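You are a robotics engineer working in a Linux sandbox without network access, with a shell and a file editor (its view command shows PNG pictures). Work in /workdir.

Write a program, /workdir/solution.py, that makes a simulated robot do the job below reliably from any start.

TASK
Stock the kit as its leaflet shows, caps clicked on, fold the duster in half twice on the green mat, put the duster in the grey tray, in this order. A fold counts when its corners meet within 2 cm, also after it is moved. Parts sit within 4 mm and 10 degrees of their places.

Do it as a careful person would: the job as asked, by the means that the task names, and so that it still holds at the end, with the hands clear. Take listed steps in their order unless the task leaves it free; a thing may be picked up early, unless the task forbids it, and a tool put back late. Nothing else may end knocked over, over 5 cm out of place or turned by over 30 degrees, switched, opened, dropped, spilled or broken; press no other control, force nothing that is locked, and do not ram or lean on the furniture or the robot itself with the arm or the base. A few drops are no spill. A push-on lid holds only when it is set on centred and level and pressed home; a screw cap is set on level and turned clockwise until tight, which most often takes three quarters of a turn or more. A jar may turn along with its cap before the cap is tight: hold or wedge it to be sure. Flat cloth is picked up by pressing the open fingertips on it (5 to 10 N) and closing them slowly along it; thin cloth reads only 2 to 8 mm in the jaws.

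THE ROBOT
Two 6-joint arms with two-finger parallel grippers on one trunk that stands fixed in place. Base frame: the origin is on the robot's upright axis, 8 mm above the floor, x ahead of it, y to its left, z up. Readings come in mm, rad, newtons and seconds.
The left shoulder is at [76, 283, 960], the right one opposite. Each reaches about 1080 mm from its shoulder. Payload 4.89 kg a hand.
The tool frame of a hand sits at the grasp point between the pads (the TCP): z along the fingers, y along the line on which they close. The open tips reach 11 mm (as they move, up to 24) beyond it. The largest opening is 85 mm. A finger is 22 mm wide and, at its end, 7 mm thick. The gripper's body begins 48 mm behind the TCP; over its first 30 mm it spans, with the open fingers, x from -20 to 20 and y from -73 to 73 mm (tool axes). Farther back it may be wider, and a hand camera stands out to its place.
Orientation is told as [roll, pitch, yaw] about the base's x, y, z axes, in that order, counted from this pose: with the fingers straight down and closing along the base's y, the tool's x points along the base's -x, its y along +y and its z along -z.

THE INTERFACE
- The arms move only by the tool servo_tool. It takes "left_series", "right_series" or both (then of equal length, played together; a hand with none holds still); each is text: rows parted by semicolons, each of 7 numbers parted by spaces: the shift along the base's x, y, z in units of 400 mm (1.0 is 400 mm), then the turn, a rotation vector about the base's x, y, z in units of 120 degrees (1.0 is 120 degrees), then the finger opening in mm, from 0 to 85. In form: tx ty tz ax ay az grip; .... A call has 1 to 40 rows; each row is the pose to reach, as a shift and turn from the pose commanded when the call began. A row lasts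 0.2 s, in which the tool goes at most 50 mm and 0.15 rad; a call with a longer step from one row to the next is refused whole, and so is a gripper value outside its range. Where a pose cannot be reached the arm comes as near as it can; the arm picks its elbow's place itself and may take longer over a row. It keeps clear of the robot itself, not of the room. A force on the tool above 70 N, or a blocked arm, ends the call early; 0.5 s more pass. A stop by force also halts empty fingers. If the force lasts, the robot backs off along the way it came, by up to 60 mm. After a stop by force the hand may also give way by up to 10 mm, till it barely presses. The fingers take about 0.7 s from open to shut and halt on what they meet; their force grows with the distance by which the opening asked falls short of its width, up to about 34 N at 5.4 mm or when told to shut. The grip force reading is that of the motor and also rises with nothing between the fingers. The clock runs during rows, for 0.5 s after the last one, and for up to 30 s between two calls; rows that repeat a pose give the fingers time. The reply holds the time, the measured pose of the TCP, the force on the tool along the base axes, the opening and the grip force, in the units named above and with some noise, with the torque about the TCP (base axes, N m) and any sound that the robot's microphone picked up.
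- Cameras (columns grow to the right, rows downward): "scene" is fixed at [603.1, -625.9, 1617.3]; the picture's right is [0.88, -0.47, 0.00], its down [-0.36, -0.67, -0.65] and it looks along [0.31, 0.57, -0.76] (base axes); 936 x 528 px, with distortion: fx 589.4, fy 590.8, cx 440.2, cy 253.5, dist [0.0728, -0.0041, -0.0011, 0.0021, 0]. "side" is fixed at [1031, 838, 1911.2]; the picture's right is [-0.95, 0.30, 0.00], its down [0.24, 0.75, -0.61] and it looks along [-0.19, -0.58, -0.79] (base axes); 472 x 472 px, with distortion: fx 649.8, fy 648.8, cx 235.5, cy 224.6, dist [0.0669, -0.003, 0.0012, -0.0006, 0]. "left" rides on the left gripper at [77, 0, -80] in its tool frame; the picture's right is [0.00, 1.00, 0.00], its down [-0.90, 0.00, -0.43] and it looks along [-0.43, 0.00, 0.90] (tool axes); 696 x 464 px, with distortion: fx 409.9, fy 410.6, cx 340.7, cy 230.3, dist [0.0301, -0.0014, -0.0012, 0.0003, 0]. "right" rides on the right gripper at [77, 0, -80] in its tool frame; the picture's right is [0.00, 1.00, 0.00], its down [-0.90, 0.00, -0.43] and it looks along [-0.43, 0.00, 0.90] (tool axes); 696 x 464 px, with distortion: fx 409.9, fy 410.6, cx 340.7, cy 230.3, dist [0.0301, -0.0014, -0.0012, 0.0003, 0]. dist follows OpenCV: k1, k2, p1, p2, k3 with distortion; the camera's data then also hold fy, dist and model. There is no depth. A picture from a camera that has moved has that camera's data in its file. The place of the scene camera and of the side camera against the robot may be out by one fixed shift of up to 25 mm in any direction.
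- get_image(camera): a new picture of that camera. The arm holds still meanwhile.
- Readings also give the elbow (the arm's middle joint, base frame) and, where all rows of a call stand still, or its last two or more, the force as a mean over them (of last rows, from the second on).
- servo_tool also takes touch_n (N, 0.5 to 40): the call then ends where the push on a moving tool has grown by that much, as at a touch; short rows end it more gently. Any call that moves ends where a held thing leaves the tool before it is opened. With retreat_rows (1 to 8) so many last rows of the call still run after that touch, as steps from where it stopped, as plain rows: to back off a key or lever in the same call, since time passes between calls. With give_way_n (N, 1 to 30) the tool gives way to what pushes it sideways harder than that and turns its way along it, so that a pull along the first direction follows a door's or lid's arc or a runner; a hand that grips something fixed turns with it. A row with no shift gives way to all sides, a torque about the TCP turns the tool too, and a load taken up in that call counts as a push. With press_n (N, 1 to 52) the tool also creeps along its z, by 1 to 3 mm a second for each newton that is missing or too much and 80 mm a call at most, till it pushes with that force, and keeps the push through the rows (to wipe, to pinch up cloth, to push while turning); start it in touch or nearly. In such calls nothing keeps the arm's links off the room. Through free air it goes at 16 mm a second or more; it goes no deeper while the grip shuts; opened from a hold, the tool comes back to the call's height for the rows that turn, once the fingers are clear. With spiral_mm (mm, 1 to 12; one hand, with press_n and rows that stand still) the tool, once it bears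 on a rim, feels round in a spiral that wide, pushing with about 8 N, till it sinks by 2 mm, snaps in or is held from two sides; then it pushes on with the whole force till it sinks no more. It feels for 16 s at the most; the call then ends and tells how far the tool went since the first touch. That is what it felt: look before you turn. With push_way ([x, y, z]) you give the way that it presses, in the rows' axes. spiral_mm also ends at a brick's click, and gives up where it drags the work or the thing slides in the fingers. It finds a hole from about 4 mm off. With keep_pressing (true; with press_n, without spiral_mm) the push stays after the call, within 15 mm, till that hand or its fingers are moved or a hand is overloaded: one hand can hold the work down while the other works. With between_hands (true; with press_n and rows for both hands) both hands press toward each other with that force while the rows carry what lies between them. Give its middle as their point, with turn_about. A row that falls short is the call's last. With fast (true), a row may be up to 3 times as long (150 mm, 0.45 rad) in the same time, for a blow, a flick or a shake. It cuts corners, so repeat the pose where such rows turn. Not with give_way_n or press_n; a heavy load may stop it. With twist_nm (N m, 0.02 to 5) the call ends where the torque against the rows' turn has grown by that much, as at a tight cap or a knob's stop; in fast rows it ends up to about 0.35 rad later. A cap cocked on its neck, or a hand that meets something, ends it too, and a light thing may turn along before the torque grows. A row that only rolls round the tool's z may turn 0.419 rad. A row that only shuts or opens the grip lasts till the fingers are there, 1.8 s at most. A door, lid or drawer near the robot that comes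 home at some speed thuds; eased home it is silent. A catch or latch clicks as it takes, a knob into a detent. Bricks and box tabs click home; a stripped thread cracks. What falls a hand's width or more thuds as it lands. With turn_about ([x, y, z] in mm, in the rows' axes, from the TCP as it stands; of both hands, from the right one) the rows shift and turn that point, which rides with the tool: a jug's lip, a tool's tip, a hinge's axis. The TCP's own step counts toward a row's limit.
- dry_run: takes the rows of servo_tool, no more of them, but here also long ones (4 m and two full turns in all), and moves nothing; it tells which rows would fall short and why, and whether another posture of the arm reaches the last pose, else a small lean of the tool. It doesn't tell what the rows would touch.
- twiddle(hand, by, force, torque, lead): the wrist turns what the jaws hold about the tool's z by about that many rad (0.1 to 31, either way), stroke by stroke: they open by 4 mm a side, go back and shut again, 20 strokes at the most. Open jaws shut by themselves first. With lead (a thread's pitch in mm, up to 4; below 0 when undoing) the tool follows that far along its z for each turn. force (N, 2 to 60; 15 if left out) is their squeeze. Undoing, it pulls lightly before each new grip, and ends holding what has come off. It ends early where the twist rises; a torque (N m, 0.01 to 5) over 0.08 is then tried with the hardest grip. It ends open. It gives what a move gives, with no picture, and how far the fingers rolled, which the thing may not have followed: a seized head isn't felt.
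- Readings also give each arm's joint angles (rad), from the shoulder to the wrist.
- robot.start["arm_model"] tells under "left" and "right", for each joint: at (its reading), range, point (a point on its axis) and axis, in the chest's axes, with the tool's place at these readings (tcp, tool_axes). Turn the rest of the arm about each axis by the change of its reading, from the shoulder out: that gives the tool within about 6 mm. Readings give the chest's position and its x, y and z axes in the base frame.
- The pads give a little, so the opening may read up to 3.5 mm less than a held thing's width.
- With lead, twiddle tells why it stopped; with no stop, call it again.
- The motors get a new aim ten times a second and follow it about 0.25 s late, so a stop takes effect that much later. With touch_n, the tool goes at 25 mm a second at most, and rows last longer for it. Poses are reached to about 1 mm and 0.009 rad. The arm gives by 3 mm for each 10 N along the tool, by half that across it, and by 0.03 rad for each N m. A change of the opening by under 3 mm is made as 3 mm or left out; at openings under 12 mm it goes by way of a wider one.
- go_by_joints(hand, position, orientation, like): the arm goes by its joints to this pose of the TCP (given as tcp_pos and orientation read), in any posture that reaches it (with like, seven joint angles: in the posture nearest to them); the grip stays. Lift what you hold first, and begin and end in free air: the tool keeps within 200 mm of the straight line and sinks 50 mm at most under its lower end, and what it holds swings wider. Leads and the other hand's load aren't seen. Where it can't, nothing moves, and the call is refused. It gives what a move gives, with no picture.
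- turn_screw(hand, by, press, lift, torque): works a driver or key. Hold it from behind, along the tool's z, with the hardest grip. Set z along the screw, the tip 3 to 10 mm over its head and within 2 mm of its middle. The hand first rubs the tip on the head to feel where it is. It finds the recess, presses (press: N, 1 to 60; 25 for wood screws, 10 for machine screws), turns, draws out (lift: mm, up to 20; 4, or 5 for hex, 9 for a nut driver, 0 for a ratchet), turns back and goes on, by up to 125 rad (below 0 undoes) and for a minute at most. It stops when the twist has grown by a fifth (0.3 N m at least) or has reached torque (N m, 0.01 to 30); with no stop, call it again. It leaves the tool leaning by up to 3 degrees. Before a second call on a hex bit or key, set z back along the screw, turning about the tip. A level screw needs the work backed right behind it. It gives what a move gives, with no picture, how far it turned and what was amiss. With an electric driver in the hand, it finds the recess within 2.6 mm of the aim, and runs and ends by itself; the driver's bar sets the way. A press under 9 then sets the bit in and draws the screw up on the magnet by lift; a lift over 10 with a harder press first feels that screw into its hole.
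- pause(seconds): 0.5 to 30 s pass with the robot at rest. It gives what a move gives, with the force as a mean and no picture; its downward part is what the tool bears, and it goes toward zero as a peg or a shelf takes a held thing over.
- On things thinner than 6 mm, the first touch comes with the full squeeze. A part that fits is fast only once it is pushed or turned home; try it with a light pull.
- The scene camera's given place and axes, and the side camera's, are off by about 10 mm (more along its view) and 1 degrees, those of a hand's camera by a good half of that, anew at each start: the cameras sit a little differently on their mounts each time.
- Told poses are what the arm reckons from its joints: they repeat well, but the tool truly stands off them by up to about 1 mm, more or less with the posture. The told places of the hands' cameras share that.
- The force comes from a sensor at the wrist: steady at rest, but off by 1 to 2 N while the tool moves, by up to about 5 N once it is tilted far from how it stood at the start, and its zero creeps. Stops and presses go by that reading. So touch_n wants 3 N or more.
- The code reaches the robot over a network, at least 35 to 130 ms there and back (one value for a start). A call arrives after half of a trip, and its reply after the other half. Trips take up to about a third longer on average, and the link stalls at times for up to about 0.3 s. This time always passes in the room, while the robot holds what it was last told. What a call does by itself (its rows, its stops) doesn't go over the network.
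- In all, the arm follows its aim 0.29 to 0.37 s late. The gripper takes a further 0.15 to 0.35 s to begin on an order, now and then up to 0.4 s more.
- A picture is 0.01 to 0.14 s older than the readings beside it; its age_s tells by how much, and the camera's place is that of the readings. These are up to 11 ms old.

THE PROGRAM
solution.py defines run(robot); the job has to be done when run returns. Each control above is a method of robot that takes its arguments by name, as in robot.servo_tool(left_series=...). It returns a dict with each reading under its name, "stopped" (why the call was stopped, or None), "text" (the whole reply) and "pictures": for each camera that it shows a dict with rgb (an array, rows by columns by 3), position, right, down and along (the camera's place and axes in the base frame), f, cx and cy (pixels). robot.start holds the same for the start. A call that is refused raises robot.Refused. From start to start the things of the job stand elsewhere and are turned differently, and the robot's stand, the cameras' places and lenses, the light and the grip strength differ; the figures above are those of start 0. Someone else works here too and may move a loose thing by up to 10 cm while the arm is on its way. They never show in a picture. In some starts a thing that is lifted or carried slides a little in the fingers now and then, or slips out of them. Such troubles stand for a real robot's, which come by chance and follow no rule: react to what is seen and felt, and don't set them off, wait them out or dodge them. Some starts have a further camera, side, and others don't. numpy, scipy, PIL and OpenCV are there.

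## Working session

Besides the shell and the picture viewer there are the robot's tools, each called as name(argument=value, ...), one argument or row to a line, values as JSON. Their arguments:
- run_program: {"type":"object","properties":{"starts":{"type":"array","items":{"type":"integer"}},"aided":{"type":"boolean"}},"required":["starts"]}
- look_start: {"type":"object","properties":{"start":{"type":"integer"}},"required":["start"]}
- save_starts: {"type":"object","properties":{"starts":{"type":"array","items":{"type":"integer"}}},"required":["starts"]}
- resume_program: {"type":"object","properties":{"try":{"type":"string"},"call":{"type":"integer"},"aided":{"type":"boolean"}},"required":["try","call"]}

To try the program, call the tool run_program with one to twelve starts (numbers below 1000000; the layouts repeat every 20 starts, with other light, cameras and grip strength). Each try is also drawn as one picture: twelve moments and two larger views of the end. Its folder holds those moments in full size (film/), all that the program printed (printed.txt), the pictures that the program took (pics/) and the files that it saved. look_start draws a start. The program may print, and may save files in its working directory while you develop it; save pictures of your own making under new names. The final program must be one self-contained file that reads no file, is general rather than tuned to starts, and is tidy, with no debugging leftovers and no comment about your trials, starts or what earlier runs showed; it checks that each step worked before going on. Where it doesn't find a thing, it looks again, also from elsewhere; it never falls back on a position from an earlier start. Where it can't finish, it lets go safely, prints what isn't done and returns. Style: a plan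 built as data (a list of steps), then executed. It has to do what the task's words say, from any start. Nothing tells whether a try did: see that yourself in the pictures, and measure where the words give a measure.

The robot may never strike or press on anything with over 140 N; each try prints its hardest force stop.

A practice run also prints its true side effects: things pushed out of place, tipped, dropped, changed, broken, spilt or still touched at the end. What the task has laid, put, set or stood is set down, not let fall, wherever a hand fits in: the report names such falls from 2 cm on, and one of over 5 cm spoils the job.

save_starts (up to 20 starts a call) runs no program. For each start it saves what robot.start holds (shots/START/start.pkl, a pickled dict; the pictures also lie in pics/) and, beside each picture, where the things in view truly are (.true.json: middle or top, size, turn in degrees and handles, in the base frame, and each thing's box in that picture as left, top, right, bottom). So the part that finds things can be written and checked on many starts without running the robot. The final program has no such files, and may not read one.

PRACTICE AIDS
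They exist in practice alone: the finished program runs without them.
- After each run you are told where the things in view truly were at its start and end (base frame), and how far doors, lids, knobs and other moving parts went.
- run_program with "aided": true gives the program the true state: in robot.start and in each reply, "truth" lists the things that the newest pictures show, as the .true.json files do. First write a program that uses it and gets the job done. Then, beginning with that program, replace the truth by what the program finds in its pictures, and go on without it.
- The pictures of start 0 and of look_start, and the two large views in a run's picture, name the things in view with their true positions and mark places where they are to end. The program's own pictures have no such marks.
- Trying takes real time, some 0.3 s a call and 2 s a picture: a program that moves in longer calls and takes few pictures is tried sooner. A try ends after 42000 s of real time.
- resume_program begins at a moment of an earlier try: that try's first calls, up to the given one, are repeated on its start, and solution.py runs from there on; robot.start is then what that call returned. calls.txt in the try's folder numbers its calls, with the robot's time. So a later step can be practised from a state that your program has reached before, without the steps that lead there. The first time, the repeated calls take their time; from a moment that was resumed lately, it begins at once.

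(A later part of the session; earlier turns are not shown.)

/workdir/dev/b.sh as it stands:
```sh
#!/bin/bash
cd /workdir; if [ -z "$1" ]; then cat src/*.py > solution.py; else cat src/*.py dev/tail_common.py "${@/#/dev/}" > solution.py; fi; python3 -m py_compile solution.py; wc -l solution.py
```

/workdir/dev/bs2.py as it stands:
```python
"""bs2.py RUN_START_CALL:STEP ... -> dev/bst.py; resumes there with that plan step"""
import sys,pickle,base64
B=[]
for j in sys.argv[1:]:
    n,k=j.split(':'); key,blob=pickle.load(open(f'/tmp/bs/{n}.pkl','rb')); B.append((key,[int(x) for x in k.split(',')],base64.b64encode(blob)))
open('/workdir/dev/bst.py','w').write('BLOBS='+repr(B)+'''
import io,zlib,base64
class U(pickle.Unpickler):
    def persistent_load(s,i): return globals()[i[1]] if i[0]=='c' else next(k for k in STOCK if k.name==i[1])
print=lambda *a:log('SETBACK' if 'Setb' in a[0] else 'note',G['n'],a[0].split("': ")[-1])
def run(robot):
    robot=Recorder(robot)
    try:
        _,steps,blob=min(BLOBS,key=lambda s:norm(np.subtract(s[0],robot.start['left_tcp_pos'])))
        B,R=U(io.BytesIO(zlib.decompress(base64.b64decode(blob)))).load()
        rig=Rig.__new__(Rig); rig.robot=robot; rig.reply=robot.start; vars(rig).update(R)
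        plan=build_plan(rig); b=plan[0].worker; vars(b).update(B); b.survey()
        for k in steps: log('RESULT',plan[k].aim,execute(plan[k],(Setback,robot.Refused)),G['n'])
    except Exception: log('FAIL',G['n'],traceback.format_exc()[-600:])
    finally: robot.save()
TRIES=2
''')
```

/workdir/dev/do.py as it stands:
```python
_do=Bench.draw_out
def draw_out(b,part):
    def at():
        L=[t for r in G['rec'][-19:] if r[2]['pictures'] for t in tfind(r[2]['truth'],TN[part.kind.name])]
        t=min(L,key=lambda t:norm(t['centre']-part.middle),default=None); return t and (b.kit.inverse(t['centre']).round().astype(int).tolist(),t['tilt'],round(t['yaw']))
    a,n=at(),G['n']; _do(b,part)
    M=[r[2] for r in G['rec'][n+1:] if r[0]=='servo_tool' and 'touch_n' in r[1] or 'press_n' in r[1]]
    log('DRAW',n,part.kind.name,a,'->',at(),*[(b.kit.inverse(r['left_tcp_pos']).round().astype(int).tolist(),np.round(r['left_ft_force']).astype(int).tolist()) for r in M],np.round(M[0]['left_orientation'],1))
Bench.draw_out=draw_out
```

```bash
cd /workdir/dev; python3 bs2.py 108_7006_517:8,9,10; ./b.sh bst.py do.py
```

```text
1871 solution.py
```

resume_program(
  try="108_start7006",
  call=517,
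  aided=true,
)

```text
start 7006: the program ran to its end; ended at 922 s after 102 calls; force stops 0; side effects: none; picture: runs/109_start7006/film.png
truly, at the start (base frame, mm): contact cleaner bottle middle [486.0, 418.0, 779.0], turned -43.0 degrees; screen cleaner bottle middle [600.0, 381.0, 779.0], turned -76.0 degrees; swab tube middle [594.0, 468.0, 779.0], turned -179.0 degrees; soft brush middle [688.0, 391.0, 797.0], turned -73.0 degrees; brass brush middle [746.0, 409.0, 797.0], turned -73.0 degrees; contact pen middle [803.0, 426.0, 794.0], turned -73.0 degrees; bottle cap middle [674.0, 492.0, 748.0], turned 137.0 degrees; bottle cap middle [507.0, 471.0, 748.0], turned -166.0 degrees; bottle cap middle [501.0, 352.0, 748.0], turned -113.0 degrees; pen cap middle [771.0, 532.0, 748.0], turned -152.0 degrees; duster middle [679.0, -145.0, 741.0], its own corners [[480.0, -22.0, 741.0], [548.0, -343.0, 740.0], [873.0, -261.0, 740.0], [809.0, 33.0, 740.0]], 96% lying open; green mat top [676.0, -158.0, 739.0], turned -87.0 degrees; grey tray top [592.0, 198.0, 743.0], turned -87.0 degrees; small microphone middle [593.0, 614.0, 754.0], turned -85.0 degrees; small microphone middle [704.0, 620.0, 754.0], turned -83.0 degrees; small microphone middle [481.0, 608.0, 754.0], turned -90.0 degrees
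truly, at the end (base frame, mm): contact cleaner bottle middle [736.0, 299.0, 787.0], turned -62.0 degrees; screen cleaner bottle middle [739.0, 253.0, 787.0], turned 84.0 degrees; swab tube middle [741.0, 211.0, 787.0], turned 7.0 degrees; soft brush middle [743.0, 178.0, 799.0], turned -160.0 degrees; brass brush middle [745.0, 145.0, 799.0], turned -63.0 degrees; contact pen middle [746.0, 110.0, 796.0], turned -154.0 degrees; bottle cap middle [736.0, 299.0, 824.0], turned 77.0 degrees; bottle cap middle [739.0, 253.0, 824.0], turned 115.0 degrees; bottle cap middle [741.0, 211.0, 824.0], turned 128.0 degrees; pen cap middle [746.0, 110.0, 837.0], turned -73.0 degrees; duster middle [679.0, -145.0, 741.0], its own corners [[480.0, -22.0, 741.0], [548.0, -343.0, 740.0], [873.0, -261.0, 740.0], [809.0, 33.0, 740.0]], 96% lying open; green mat top [676.0, -158.0, 739.0], turned -87.0 degrees; grey tray top [592.0, 198.0, 743.0], turned -87.0 degrees; cleaning kit middle [624.0, 200.0, 759.0], turned -87.0 degrees; cleaning kit leaflet middle [966.0, 307.0, 872.0], turned -85.0 degrees; brush holder middle [746.0, 409.0, 753.0], turned -73.0 degrees
```

```bash
cd /workdir/dev; cut -c1-170 ../runs/109_*/log.txt
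```

```text
survey 18 3 
 take 30 yellow brush price 8.0 lean 0.79 0.79 [ 7.9 -0.1 -0.6] tilt 90/89 yaw 91.0/-179 13.5 19.5
  track 33 4 [0.   0.   0.71 0.75 1.   0.86] [-0.41 -0.13 -0.5 ] -0.0  held [-0.4  0.7 -8.3] tilt 0/1
  lower 37 21.2 [-0.7  0.9 -8.3] tilt 1/1
  track 43 4 [0.   0.79 0.75 0.38 0.71 1.  ] [-0.04 -1.2  -0.5 ] 0.1 [-0.   0.  -0.5] tilt 0/2 
RESULT fit the yellow brush at socket 5 True 43
 take 49 pen price 0.6 lean 0.09 0.09 [-0.7 -0.3 -1.1] tilt 0/0 18.0 19.9
  track 52 5 [0.   0.   0.   0.57 0.58 0.95] [-0.33 -0.52 -0.5 ] 0.1  held [-0.3  0.7 -0.2] tilt 1/0
  lower 58 -0.1 [-0.1  0.5 -0.6] tilt 0/1
  track 63 5 [0.   0.   0.   0.83 0.7  0.7 ] [-0.61 -0.28 -0.5 ] 0.1 [-0.6 -0.9 -0.5] tilt 0/2 
RESULT fit the pen at socket 6 True 63
  bore 69 0.95 [ 2.5  0.5 -1.1] tilt 90/90 yaw -152.0/29
 take 78 pen cap price 7.6 lean 0.74 0.79 [ 0.7 -0.  -1. ] tilt 90/89 yaw -57.0/-151 18.0 24.3
  track 81 5 [0.   0.   0.61 0.37 0.65 0.66] [-0.22 -0.04 -0.5 ] -0.1 [-0.6 -1.3 -0.5] tilt 0/2 held [ 0.1  1.1 -0.6] tilt 0/0
  lower 86 10.1 [-0.3  1.6 -1. ] tilt 0/0
     ! 88 the left tool went since the first touch: [3.4, 3.7, -8.2]
     ! 88 stopped in row 6 (left hand): it sank and bears again, or is held from two sides; the commanded pose is now th
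  track 93 5 [0.   0.   0.59 0.24 0.21 0.8 ] [-0.3   1.96 -0.5 ] -0.3 [ 0.1  1.3 -2. ] tilt 0/2 
     ! 98 heard: snap
  track 102 5 [0.27 0.4  1.   0.67 0.42 0.86] [-0.12 -1.21 -0.5 ] 0.1 [ 0.8 -0.9 -0. ] tilt 0/2 
RESULT fit the pen cap at socket 6 True 102
```

```bash
cd /workdir/dev; ./b.sh; python3 undef.py x | grep -v "unused local"; awk 'length>100' ../solution.py; cp ../solution.py clean_v4.py; rm -rf ../src_v4a; cp -r ../src ../src_v4; grep -n -i -E "truth|open\(|pickle|TODO|debug" ../solution.py
```

```text
1790 solution.py
undefined []
unused ['__init__', '__matmul__', '__call__', '_', 'run', '__add__']
```

run_program(
  starts=[8000,8001,8002,8003,8004,8005,8006,8007,8008,8009],
)

```text
start 8000: the program ran to its end; ended at 681 s after 415 calls; force stops 0; side effects: none; picture: runs/110_start8000/film.png
truly, at the start (base frame, mm): contact cleaner bottle middle [766.0, 437.0, 775.0], turned -110.0 degrees; screen cleaner bottle middle [599.0, 447.0, 775.0], turned 166.0 degrees; swab tube middle [533.0, 360.0, 775.0], turned -170.0 degrees; soft brush middle [786.0, 356.0, 793.0], turned -92.0 degrees; brass brush middle [846.0, 354.0, 793.0], turned -92.0 degrees; contact pen middle [906.0, 352.0, 790.0], turned -92.0 degrees; bottle cap middle [528.0, 241.0, 744.0], turned 13.0 degrees; bottle cap middle [571.0, 516.0, 744.0], turned 161.0 degrees; bottle cap middle [637.0, 372.0, 744.0], turned 155.0 degrees; pen cap middle [583.0, 360.0, 744.0], turned -120.0 degrees; duster middle [753.0, -199.0, 737.0], its own corners [[556.0, -75.0, 737.0], [620.0, -396.0, 736.0], [946.0, -318.0, 736.0], [885.0, -23.0, 736.0]], 97% lying open; green mat top [753.0, -199.0, 735.0], turned -89.0 degrees; grey tray top [680.0, 159.0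, 739.0], turned -89.0 degrees; small microphone middle [581.0, 573.0, 749.0], turned -92.0 degrees; small microphone middle [693.0, 575.0, 749.0], turned -87.0 degrees; spare battery pack middle [615.0, 693.0, 778.0], turned -89.0 degrees
truly, at the end (base frame, mm): contact cleaner bottle middle [828.0, 256.0, 783.0], turned -92.0 degrees; screen cleaner bottle middle [829.0, 211.0, 783.0], turned 75.0 degrees; swab tube middle [830.0, 170.0, 783.0], turned 100.0 degrees; soft brush middle [831.0, 134.0, 795.0], turned -171.0 degrees; brass brush middle [832.0, 102.0, 795.0], turned -159.0 degrees; contact pen middle [832.0, 66.0, 792.0], turned -176.0 degrees; bottle cap middle [830.0, 170.0, 820.0], turned -47.0 degrees; bottle cap middle [829.0, 211.0, 820.0], turned 59.0 degrees; bottle cap middle [828.0, 256.0, 820.0], turned 102.0 degrees; pen cap middle [832.0, 66.0, 833.0], turned -95.0 degrees; duster middle [674.0, 148.0, 742.0], its own corners [[605.0, 62.0, 739.0], [601.0, 59.0, 744.0], [606.0, 59.0, 742.0], [610.0, 60.0, 741.0]], 26% lying open; green mat top [753.0, -199.0, 735.0], turned -89.0 degrees; grey tray top [680.0, 159.0, 739.0], turned -89.0 degrees; small microphone middle [581.0, 573.0, 749.0], turned -92.0 degrees; small microphone middle [693.0, 575.0, 749.0], turned -87.0 degrees
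The job is done.

start 8001: the program ran to its end; ended at 673 s after 412 calls; force stops 0; side effects: none; picture: runs/110_start8001/film.png
truly, at the start (base frame, mm): contact cleaner bottle middle [485.0, 470.0, 774.0], turned 19.0 degrees; screen cleaner bottle middle [426.0, 365.0, 774.0], turned 105.0 degrees; swab tube middle [719.0, 436.0, 774.0], turned 166.0 degrees; soft brush middle [657.0, 338.0, 792.0], turned -74.0 degrees; brass brush middle [715.0, 355.0, 792.0], turned -74.0 degrees; contact pen middle [773.0, 372.0, 789.0], turned -74.0 degrees; bottle cap middle [758.0, 480.0, 743.0], turned -77.0 degrees; bottle cap middle [663.0, 447.0, 743.0], turned 92.0 degrees; bottle cap middle [477.0, 319.0, 743.0], turned 87.0 degrees; pen cap middle [581.0, 407.0, 743.0], turned 158.0 degrees; duster middle [745.0, -162.0, 737.0], its own corners [[536.0, -59.0, 736.0], [633.0, -371.0, 736.0], [950.0, -260.0, 736.0], [858.0, 28.0, 736.0]], 96% lying open; green mat top [731.0, -179.0, 735.0], turned -83.0 degrees; grey tray top [621.0, 170.0, 738.0], turned -83.0 degrees; brush holder middle [715.0, 355.0, 748.0], turned -74.0 degrees; small microphone middle [590.0, 585.0, 749.0], turned -81.0 degrees; small microphone middle [479.0, 570.0, 749.0], turned -86.0 degrees
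truly, at the end (base frame, mm): contact cleaner bottle middle [757.0, 282.0, 782.0], turned -5.0 degrees; screen cleaner bottle middle [764.0, 237.0, 782.0], turned 27.0 degrees; swab tube middle [769.0, 195.0, 782.0], turned 124.0 degrees; soft brush middle [773.0, 161.0, 794.0], turned -146.0 degrees; brass brush middle [778.0, 129.0, 794.0], turned -140.0 degrees; contact pen middle [781.0, 93.0, 791.0], turned -145.0 degrees; bottle cap middle [757.0, 282.0, 819.0], turned -142.0 degrees; bottle cap middle [764.0, 237.0, 819.0], turned 38.0 degrees; bottle cap middle [769.0, 195.0, 819.0], turned 46.0 degrees; pen cap middle [781.0, 93.0, 833.0], turned -74.0 degrees; duster middle [613.0, 155.0, 742.0], its own corners [[550.0, 66.0, 739.0], [543.0, 63.0, 743.0], [551.0, 62.0, 742.0], [556.0, 63.0, 740.0]], 26% lying open; green mat top [731.0, -179.0, 735.0], turned -83.0 degrees; grey tray top [621.0, 170.0, 738.0], turned -83.0 degrees; small microphone middle [479.0, 570.0, 749.0], turned -86.0 degrees; spare battery pack middle [448.0, 687.0, 777.0], turned -83.0 degrees; spare battery pack middle [500.0, 694.0, 777.0], turned -83.0 degrees
The job is done.

start 8002: the program ran to its end; ended at 759 s after 471 calls; force stops 0; side effects: none; picture: runs/110_start8002/film.png
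truly, at the start (base frame, mm): contact cleaner bottle middle [813.0, 485.0, 775.0], turned -166.0 degrees; screen cleaner bottle middle [927.0, 416.0, 775.0], turned 39.0 degrees; swab tube middle [887.0, 474.0, 775.0], turned 114.0 degrees; soft brush middle [786.0, 331.0, 793.0], turned -92.0 degrees; brass brush middle [846.0, 329.0, 793.0], turned -92.0 degrees; contact pen middle [906.0, 327.0, 790.0], turned -92.0 degrees; bottle cap middle [672.0, 409.0, 744.0], turned -81.0 degrees; bottle cap middle [752.0, 422.0, 744.0], turned -167.0 degrees; bottle cap middle [617.0, 511.0, 744.0], turned 50.0 degrees; pen cap middle [598.0, 316.0, 744.0], turned -172.0 degrees; duster middle [728.0, -177.0, 737.0], its own corners [[548.0, -30.0, 737.0], [573.0, -356.0, 736.0], [906.0, -318.0, 736.0], [881.0, -18.0, 736.0]], 96% lying open; green mat top [728.0, -202.0, 735.0], turned -94.0 degrees; grey tray top [687.0, 162.0, 739.0], turned -94.0 degrees; small microphone middle [624.0, 582.0, 750.0], turned -97.0 degrees
truly, at the end (base frame, mm): contact cleaner bottle middle [843.0, 245.0, 783.0], turned 158.0 degrees; screen cleaner bottle middle [840.0, 200.0, 783.0], turned -37.0 degrees; swab tube middle [837.0, 159.0, 783.0], turned 13.0 degrees; soft brush middle [835.0, 123.0, 795.0], turned -177.0 degrees; brass brush middle [832.0, 91.0, 795.0], turned -158.0 degrees; contact pen middle [830.0, 56.0, 792.0], turned -169.0 degrees; bottle cap middle [843.0, 245.0, 820.0], turned -142.0 degrees; bottle cap middle [840.0, 200.0, 820.0], turned 135.0 degrees; bottle cap middle [837.0, 159.0, 820.0], turned -75.0 degrees; pen cap middle [830.0, 56.0, 833.0], turned -84.0 degrees; duster middle [677.0, 157.0, 742.0], its own corners [[599.0, 79.0, 740.0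], [594.0, 80.0, 744.0], [599.0, 77.0, 743.0], [603.0, 79.0, 741.0]], 26% lying open; green mat top [728.0, -202.0, 735.0], turned -94.0 degrees; grey tray top [687.0, 162.0, 739.0], turned -94.0 degrees; small microphone middle [624.0, 582.0, 750.0], turned -97.0 degrees; spare battery pack middle [616.0, 702.0, 778.0], turned -94.0 degrees; spare battery pack middle [668.0, 699.0, 778.0], turned -94.0 degrees
Setback in the step 'fit the bottle cap at socket 3': the bottle cap is not in the jaws
The job is done.

start 8003: the program ran to its end; ended at 708 s after 414 calls; force stops 0; side effects: none; picture: runs/110_start8003/film.png
truly, at the start (base frame, mm): contact cleaner bottle middle [672.0, 282.0, 780.0], turned -55.0 degrees; screen cleaner bottle middle [850.0, 323.0, 780.0], turned 22.0 degrees; swab tube middle [835.0, 204.0, 780.0], turned -166.0 degrees; soft brush middle [767.0, 159.0, 798.0], turned -101.0 degrees; brass brush middle [826.0, 148.0, 798.0], turned -101.0 degrees; contact pen middle [885.0, 136.0, 795.0], turned -101.0 degrees; bottle cap middle [530.0, 245.0, 749.0], turned -75.0 degrees; bottle cap middle [705.0, 203.0, 749.0], turned -37.0 degrees; bottle cap middle [719.0, 327.0, 749.0], turned 9.0 degrees; pen cap middle [578.0, 196.0, 749.0], turned 5.0 degrees; duster middle [636.0, -323.0, 743.0], its own corners [[477.0, -153.0, 742.0], [457.0, -480.0, 742.0], [793.0, -487.0, 742.0], [808.0, -186.0, 742.0]], 96% lying open; green mat top [628.0, -344.0, 741.0], turned -102.0 degrees; grey tray top [636.0, 22.0, 744.0], turned -102.0 degrees; small microphone middle [632.0, 447.0, 755.0], turned -105.0 degrees; small microphone middle [741.0, 424.0, 755.0], turned -100.0 degrees; brush holder middle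 [826.0, 148.0, 754.0], turned -101.0 degrees
truly, at the end (base frame, mm): contact cleaner bottle middle [803.0, 84.0, 788.0], turned -115.0 degrees; screen cleaner bottle middle [793.0, 39.0, 788.0], turned -48.0 degrees; swab tube middle [785.0, -2.0, 788.0], turned 32.0 degrees; soft brush middle [778.0, -36.0, 800.0], turned -173.0 degrees; brass brush middle [772.0, -67.0, 800.0], turned 175.0 degrees; contact pen middle [764.0, -103.0, 797.0], turned -12.0 degrees; bottle cap middle [785.0, -2.0, 825.0], turned -147.0 degrees; bottle cap middle [793.0, 39.0, 825.0], turned -87.0 degrees; bottle cap middle [803.0, 84.0, 825.0], turned -42.0 degrees; pen cap middle [764.0, -103.0, 839.0], turned -163.0 degrees; duster middle [629.0, 16.0, 748.0], its own corners [[544.0, -53.0, 745.0], [539.0, -55.0, 750.0], [543.0, -56.0, 748.0], [546.0, -55.0, 747.0]], 26% lying open; green mat top [628.0, -344.0, 741.0], turned -102.0 degrees; grey tray top [636.0, 22.0, 744.0], turned -102.0 degrees; spare battery pack middle [641.0, 567.0, 783.0], turned -102.0 degrees; spare battery pack middle [692.0, 557.0, 783.0], turned -102.0 degrees; small microphone middle [632.0, 447.0, 755.0], turned -105.0 degrees
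The job is done.

start 8004: the program ran to its end; ended at 695 s after 409 calls; force stops 0; side effects: none; picture: runs/110_start8004/film.png
truly, at the start (base frame, mm): contact cleaner bottle middle [626.0, 589.0, 784.0], turned -76.0 degrees; screen cleaner bottle middle [403.0, 317.0, 784.0], turned 67.0 degrees; swab tube middle [437.0, 425.0, 784.0], turned -132.0 degrees; soft brush middle [539.0, 464.0, 802.0], turned -72.0 degrees; brass brush middle [596.0, 483.0, 802.0], turned -72.0 degrees; contact pen middle [653.0, 502.0, 799.0], turned -72.0 degrees; bottle cap middle [523.0, 596.0, 753.0], turned 77.0 degrees; bottle cap middle [838.0, 622.0, 753.0], turned 82.0 degrees; bottle cap middle [386.0, 500.0, 753.0], turned 22.0 degrees; pen cap middle [485.0, 540.0, 753.0], turned -31.0 degrees; duster middle [730.0, -69.0, 746.0], its own corners [[509.0, 4.0, 746.0], [649.0, -292.0, 745.0], [946.0, -138.0, 746.0], [816.0, 134.0, 745.0]], 96% lying open; green mat top [727.0, -81.0, 744.0], turned -77.0 degrees; grey tray top [582.0, 255.0, 748.0], turned -77.0 degrees; brush holder middle [596.0, 483.0, 758.0], turned -72.0 degrees; small microphone middle [509.0, 664.0, 759.0], turned -75.0 degrees; small microphone middle [400.0, 638.0, 759.0], turned -80.0 degrees
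truly, at the end (base frame, mm): contact cleaner bottle middle [706.0, 380.0, 792.0], turned -95.0 degrees; screen cleaner bottle middle [717.0, 335.0, 792.0], turned 7.0 degrees; swab tube middle [727.0, 294.0, 792.0], turned 138.0 degrees; soft brush middle [734.0, 261.0, 804.0], turned -150.0 degrees; brass brush middle [742.0, 230.0, 804.0], turned -138.0 degrees; contact pen middle [750.0, 194.0, 801.0], turned -150.0 degrees; bottle cap middle [706.0, 380.0, 829.0], turned 6.0 degrees; bottle cap middle [717.0, 335.0, 829.0], turned 47.0 degrees; bottle cap middle [727.0, 294.0, 829.0], turned -73.0 degrees; pen cap middle [750.0, 194.0, 843.0], turned -88.0 degrees; duster middle [576.0, 247.0, 751.0], its own corners [[529.0, 149.0, 749.0], [526.0, 144.0, 753.0], [532.0, 143.0, 752.0], [537.0, 145.0, 750.0]], 26% lying open; green mat top [727.0, -81.0, 744.0], turned -77.0 degrees; grey tray top [582.0, 255.0, 748.0], turned -77.0 degrees; small microphone middle [400.0, 638.0, 759.0], turned -80.0 degrees; small microphone middle [509.0, 664.0, 759.0], turned -75.0 degrees; brush holder middle [596.0, 483.0, 758.0], turned -72.0 degrees
The job is done.

start 8005: the program ran to its end; ended at 673 s after 418 calls; force stops 0; side effects: none; picture: runs/110_start8005/film.png
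truly, at the start (base frame, mm): contact cleaner bottle middle [393.0, 719.0, 779.0], turned 56.0 degrees; screen cleaner bottle middle [656.0, 662.0, 779.0], turned -172.0 degrees; swab tube middle [569.0, 651.0, 779.0], turned 145.0 degrees; soft brush middle [552.0, 573.0, 797.0], turned -75.0 degrees; brass brush middle [610.0, 588.0, 797.0], turned -75.0 degrees; contact pen middle [668.0, 604.0, 794.0], turned -75.0 degrees; bottle cap middle [373.0, 446.0, 748.0], turned 172.0 degrees; bottle cap middle [611.0, 733.0, 748.0], turned 28.0 degrees; bottle cap middle [478.0, 615.0, 748.0], turned -98.0 degrees; pen cap middle [445.0, 561.0, 748.0], turned 56.0 degrees; duster middle [699.0, 55.0, 741.0], its own corners [[478.0, 130.0, 741.0], [616.0, -167.0, 740.0], [915.0, -14.0, 740.0], [786.0, 258.0, 740.0]], 97% lying open; green mat top [690.0, 63.0, 739.0], turned -76.0 degrees; grey tray top [542.0, 397.0, 743.0], turned -76.0 degrees; brush holder middle [610.0, 588.0, 753.0], turned -75.0 degrees; cleaning kit middle [574.0, 405.0, 759.0], turned -76.0 degrees
truly, at the end (base frame, mm): contact cleaner bottle middle [666.0, 524.0, 787.0], turned 2.0 degrees; screen cleaner bottle middle [676.0, 478.0, 787.0], turned -142.0 degrees; swab tube middle [686.0, 438.0, 787.0], turned 7.0 degrees; soft brush middle [695.0, 405.0, 799.0], turned -165.0 degrees; brass brush middle [703.0, 374.0, 799.0], turned -153.0 degrees; contact pen middle [710.0, 339.0, 796.0], turned -170.0 degrees; bottle cap middle [686.0, 438.0, 824.0], turned -133.0 degrees; bottle cap middle [666.0, 524.0, 824.0], turned 46.0 degrees; bottle cap middle [676.0, 478.0, 824.0], turned -50.0 degrees; pen cap middle [710.0, 339.0, 837.0], turned -104.0 degrees; duster middle [533.0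, 383.0, 746.0], its own corners [[476.0, 291.0, 743.0], [474.0, 283.0, 747.0], [477.0, 285.0, 746.0], [483.0, 287.0, 744.0]], 26% lying open; green mat top [690.0, 63.0, 739.0], turned -76.0 degrees; grey tray top [542.0, 397.0, 743.0], turned -76.0 degrees; brush holder middle [610.0, 588.0, 753.0], turned -75.0 degrees; cleaning kit middle [574.0, 405.0, 759.0], turned -76.0 degrees; small microphone middle [357.0, 779.0, 753.0], turned -79.0 degrees
The job is done.

start 8006: the program ran to its end; ended at 667 s after 406 calls; force stops 0; side effects: none; picture: runs/110_start8006/film.png
truly, at the start (base frame, mm): contact cleaner bottle middle [486.0, 418.0, 777.0], turned -43.0 degrees; screen cleaner bottle middle [600.0, 381.0, 777.0], turned -76.0 degrees; swab tube middle [594.0, 468.0, 777.0], turned -179.0 degrees; soft brush middle [688.0, 391.0, 795.0], turned -73.0 degrees; brass brush middle [746.0, 409.0, 795.0], turned -73.0 degrees; contact pen middle [803.0, 426.0, 792.0], turned -73.0 degrees; bottle cap middle [674.0, 492.0, 746.0], turned 137.0 degrees; bottle cap middle [507.0, 471.0, 746.0], turned -166.0 degrees; bottle cap middle [501.0, 352.0, 746.0], turned -113.0 degrees; pen cap middle [771.0, 532.0, 746.0], turned -152.0 degrees; duster middle [679.0, -145.0, 739.0], its own corners [[480.0, -22.0, 739.0], [548.0, -343.0, 738.0], [873.0, -261.0, 738.0], [809.0, 33.0, 738.0]], 96% lying open; green mat top [676.0, -158.0, 737.0], turned -87.0 degrees; grey tray top [592.0, 198.0, 741.0], turned -87.0 degrees; small microphone middle [481.0, 608.0, 751.0], turned -90.0 degrees; small microphone middle [593.0, 614.0, 751.0], turned -85.0 degrees; spare battery pack middle [459.0, 727.0, 780.0], turned -87.0 degrees
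truly, at the end (base frame, mm): contact cleaner bottle middle [737.0, 301.0, 785.0], turned -61.0 degrees; screen cleaner bottle middle [740.0, 255.0, 785.0], turned -154.0 degrees; swab tube middle [741.0, 213.0, 785.0], turned 80.0 degrees; soft brush middle [743.0, 178.0, 797.0], turned -157.0 degrees; brass brush middle [745.0, 146.0, 797.0], turned -145.0 degrees; contact pen middle [747.0, 110.0, 794.0], turned -157.0 degrees; bottle cap middle [737.0, 301.0, 822.0], turned 79.0 degrees; bottle cap middle [740.0, 255.0, 822.0], turned 115.0 degrees; bottle cap middle [741.0, 213.0, 822.0], turned 99.0 degrees; pen cap middle [747.0, 110.0, 835.0], turned -64.0 degrees; duster middle [584.0, 196.0, 744.0], its own corners [[520.0, 107.0, 742.0], [515.0, 104.0, 746.0], [521.0, 103.0, 745.0], [526.0, 106.0, 743.0]], 26% lying open; green mat top [676.0, -158.0, 737.0], turned -87.0 degrees; grey tray top [592.0, 198.0, 741.0], turned -87.0 degrees; small microphone middle [481.0, 608.0, 751.0], turned -90.0 degrees; spare battery pack middle [459.0, 727.0, 780.0], turned -87.0 degrees; spare battery pack middle [511.0, 730.0, 780.0], turned -87.0 degrees
The job is done.

start 8007: the program ran to its end; ended at 728 s after 431 calls; force stops 0; side effects: none; picture: runs/110_start8007/film.png
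truly, at the start (base frame, mm): contact cleaner bottle middle [684.0, 344.0, 783.0], turned -180.0 degrees; screen cleaner bottle middle [877.0, 428.0, 783.0], turned -48.0 degrees; swab tube middle [793.0, 368.0, 783.0], turned 138.0 degrees; soft brush middle [706.0, 282.0, 801.0], turned -99.0 degrees; brass brush middle [765.0, 273.0, 801.0], turned -99.0 degrees; contact pen middle [824.0, 263.0, 798.0], turned -99.0 degrees; bottle cap middle [630.0, 354.0, 752.0], turned 55.0 degrees; bottle cap middle [723.0, 391.0, 752.0], turned -125.0 degrees; bottle cap middle [550.0, 418.0, 752.0], turned -56.0 degrees; pen cap middle [858.0, 322.0, 752.0], turned -59.0 degrees; duster middle [606.0, -241.0, 746.0], its own corners [[437.0, -81.0, 745.0], [438.0, -408.0, 745.0], [773.0, -394.0, 745.0], [770.0, -93.0, 745.0]], 97% lying open; green mat top [604.0, -227.0, 744.0], turned -99.0 degrees; grey tray top [598.0, 139.0, 747.0], turned -99.0 degrees; small microphone middle [577.0, 563.0, 758.0], turned -102.0 degrees; small microphone middle [687.0, 545.0, 758.0], turned -97.0 degrees; spare battery pack middle [632.0, 675.0, 786.0], turned -99.0 degrees
truly, at the end (base frame, mm): contact cleaner bottle middle [762.0, 206.0, 791.0], turned 166.0 degrees; screen cleaner bottle middle [754.0, 162.0, 791.0], turned -138.0 degrees; swab tube middle [747.0, 121.0, 791.0], turned 37.0 degrees; soft brush middle [741.0, 86.0, 803.0], turned 176.0 degrees; brass brush middle [736.0, 55.0, 803.0], turned -173.0 degrees; contact pen middle [730.0, 19.0, 800.0], turned 177.0 degrees; bottle cap middle [762.0, 206.0, 829.0], turned 114.0 degrees; bottle cap middle [754.0, 162.0, 829.0], turned 139.0 degrees; bottle cap middle [747.0, 121.0, 829.0], turned -147.0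 degrees; pen cap middle [730.0, 19.0, 842.0], turned -121.0 degrees; duster middle [587.0, 134.0, 751.0], its own corners [[503.0, 64.0, 748.0], [497.0, 66.0, 753.0], [503.0, 61.0, 751.0], [507.0, 60.0, 750.0]], 26% lying open; green mat top [604.0, -227.0, 744.0], turned -99.0 degrees; grey tray top [598.0, 139.0, 747.0], turned -99.0 degrees; small microphone middle [577.0, 563.0, 758.0], turned -102.0 degrees; spare battery pack middle [581.0, 684.0, 786.0], turned -99.0 degrees; spare battery pack middle [632.0, 675.0, 786.0], turned -99.0 degrees
The job is done.

start 8008: the program ran to its end; ended at 668 s after 401 calls; force stops 0; side effects: none; picture: runs/110_start8008/film.png
truly, at the start (base frame, mm): contact cleaner bottle middle [787.0, 483.0, 765.0], turned 37.0 degrees; screen cleaner bottle middle [688.0, 348.0, 765.0], turned -172.0 degrees; swab tube middle [686.0, 457.0, 765.0], turned -144.0 degrees; soft brush middle [869.0, 310.0, 783.0], turned -74.0 degrees; brass brush middle [926.0, 327.0, 783.0], turned -74.0 degrees; contact pen middle [984.0, 344.0, 780.0], turned -74.0 degrees; bottle cap middle [981.0, 420.0, 734.0], turned -128.0 degrees; bottle cap middle [807.0, 400.0, 734.0], turned 3.0 degrees; bottle cap middle [808.0, 306.0, 734.0], turned -161.0 degrees; pen cap middle [752.0, 416.0, 734.0], turned 36.0 degrees; duster middle [839.0, -201.0, 727.0], its own corners [[643.0, -76.0, 727.0], [705.0, -397.0, 726.0], [1032.0, -321.0, 726.0], [973.0, -25.0, 726.0]], 97% lying open; green mat top [840.0, -227.0, 725.0], turned -89.0 degrees; grey tray top [767.0, 131.0, 729.0], turned -89.0 degrees; small microphone middle [668.0, 545.0, 740.0], turned -92.0 degrees; small microphone middle [779.0, 547.0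, 740.0], turned -87.0 degrees; cleaning kit middle [799.0, 132.0, 745.0], turned -89.0 degrees
truly, at the end (base frame, mm): contact cleaner bottle middle [914.0, 229.0, 773.0], turned 10.0 degrees; screen cleaner bottle middle [915.0, 183.0, 773.0], turned 110.0 degrees; swab tube middle [916.0, 141.0, 773.0], turned 113.0 degrees; soft brush middle [918.0, 107.0, 785.0], turned -152.0 degrees; brass brush middle [918.0, 75.0, 785.0], turned -20.0 degrees; contact pen middle [919.0, 39.0, 782.0], turned -35.0 degrees; bottle cap middle [914.0, 229.0, 810.0], turned -144.0 degrees; bottle cap middle [915.0, 183.0, 810.0], turned -63.0 degrees; bottle cap middle [916.0, 141.0, 810.0], turned 134.0 degrees; pen cap middle [919.0, 39.0, 824.0], turned -125.0 degrees; duster middle [760.0, 122.0, 733.0], its own corners [[694.0, 35.0, 730.0], [692.0, 29.0, 735.0], [696.0, 31.0, 733.0], [701.0, 32.0, 731.0]], 26% lying open; green mat top [840.0, -227.0, 725.0], turned -89.0 degrees; grey tray top [767.0, 131.0, 729.0], turned -89.0 degrees; small microphone middle [668.0, 545.0, 740.0], turned -92.0 degrees; spare battery pack middle [754.0, 666.0, 768.0], turned -89.0 degrees
The job is done.

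start 8009: the program ran to its end; ended at 694 s after 410 calls; force stops 0; side effects: none; picture: runs/110_start8009/film.png
truly, at the start (base frame, mm): contact cleaner bottle middle [551.0, 515.0, 770.0], turned -86.0 degrees; screen cleaner bottle middle [500.0, 499.0, 770.0], turned 10.0 degrees; swab tube middle [519.0, 392.0, 770.0], turned -78.0 degrees; soft brush middle [656.0, 417.0, 788.0], turned -82.0 degrees; brass brush middle [716.0, 425.0, 788.0], turned -82.0 degrees; contact pen middle [775.0, 434.0, 785.0], turned -82.0 degrees; bottle cap middle [563.0, 398.0, 739.0], turned 105.0 degrees; bottle cap middle [408.0, 427.0, 739.0], turned -106.0 degrees; bottle cap middle [701.0, 535.0, 739.0], turned 58.0 degrees; pen cap middle [391.0, 488.0, 739.0], turned 22.0 degrees; duster middle [684.0, -113.0, 732.0], its own corners [[473.0, -15.0, 732.0], [578.0, -325.0, 731.0], [891.0, -205.0, 731.0], [792.0, 80.0, 731.0]], 96% lying open; green mat top [690.0, -104.0, 730.0], turned -83.0 degrees; grey tray top [583.0, 246.0, 734.0], turned -83.0 degrees; small microphone middle [445.0, 648.0, 744.0], turned -86.0 degrees; small microphone middle [556.0, 661.0, 744.0], turned -81.0 degrees; brush holder middle [716.0, 425.0, 744.0], turned -82.0 degrees
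truly, at the end (base frame, mm): contact cleaner bottle middle [721.0, 358.0, 778.0], turned -144.0 degrees; screen cleaner bottle middle [727.0, 312.0, 778.0], turned -81.0 degrees; swab tube middle [731.0, 270.0, 778.0], turned -168.0 degrees; soft brush middle [736.0, 235.0, 790.0], turned -160.0 degrees; brass brush middle [739.0, 204.0, 790.0], turned -154.0 degrees; contact pen middle [744.0, 168.0, 787.0], turned -161.0 degrees; bottle cap middle [731.0, 270.0, 815.0], turned -27.0 degrees; bottle cap middle [727.0, 312.0, 815.0], turned 167.0 degrees; bottle cap middle [721.0, 358.0, 815.0], turned -7.0 degrees; pen cap middle [744.0, 168.0, 828.0], turned -141.0 degrees; duster middle [577.0, 239.0, 737.0], its own corners [[519.0, 147.0, 735.0], [513.0, 144.0, 739.0], [519.0, 143.0, 737.0], [524.0, 145.0, 736.0]], 26% lying open; green mat top [690.0, -104.0, 730.0], turned -83.0 degrees; grey tray top [583.0, 246.0, 734.0], turned -83.0 degrees; small microphone middle [445.0, 648.0, 744.0], turned -86.0 degrees; small microphone middle [556.0, 661.0, 744.0], turned -81.0 degrees; spare battery pack middle [416.0, 765.0, 773.0], turned -83.0 degrees
The job is done.
```

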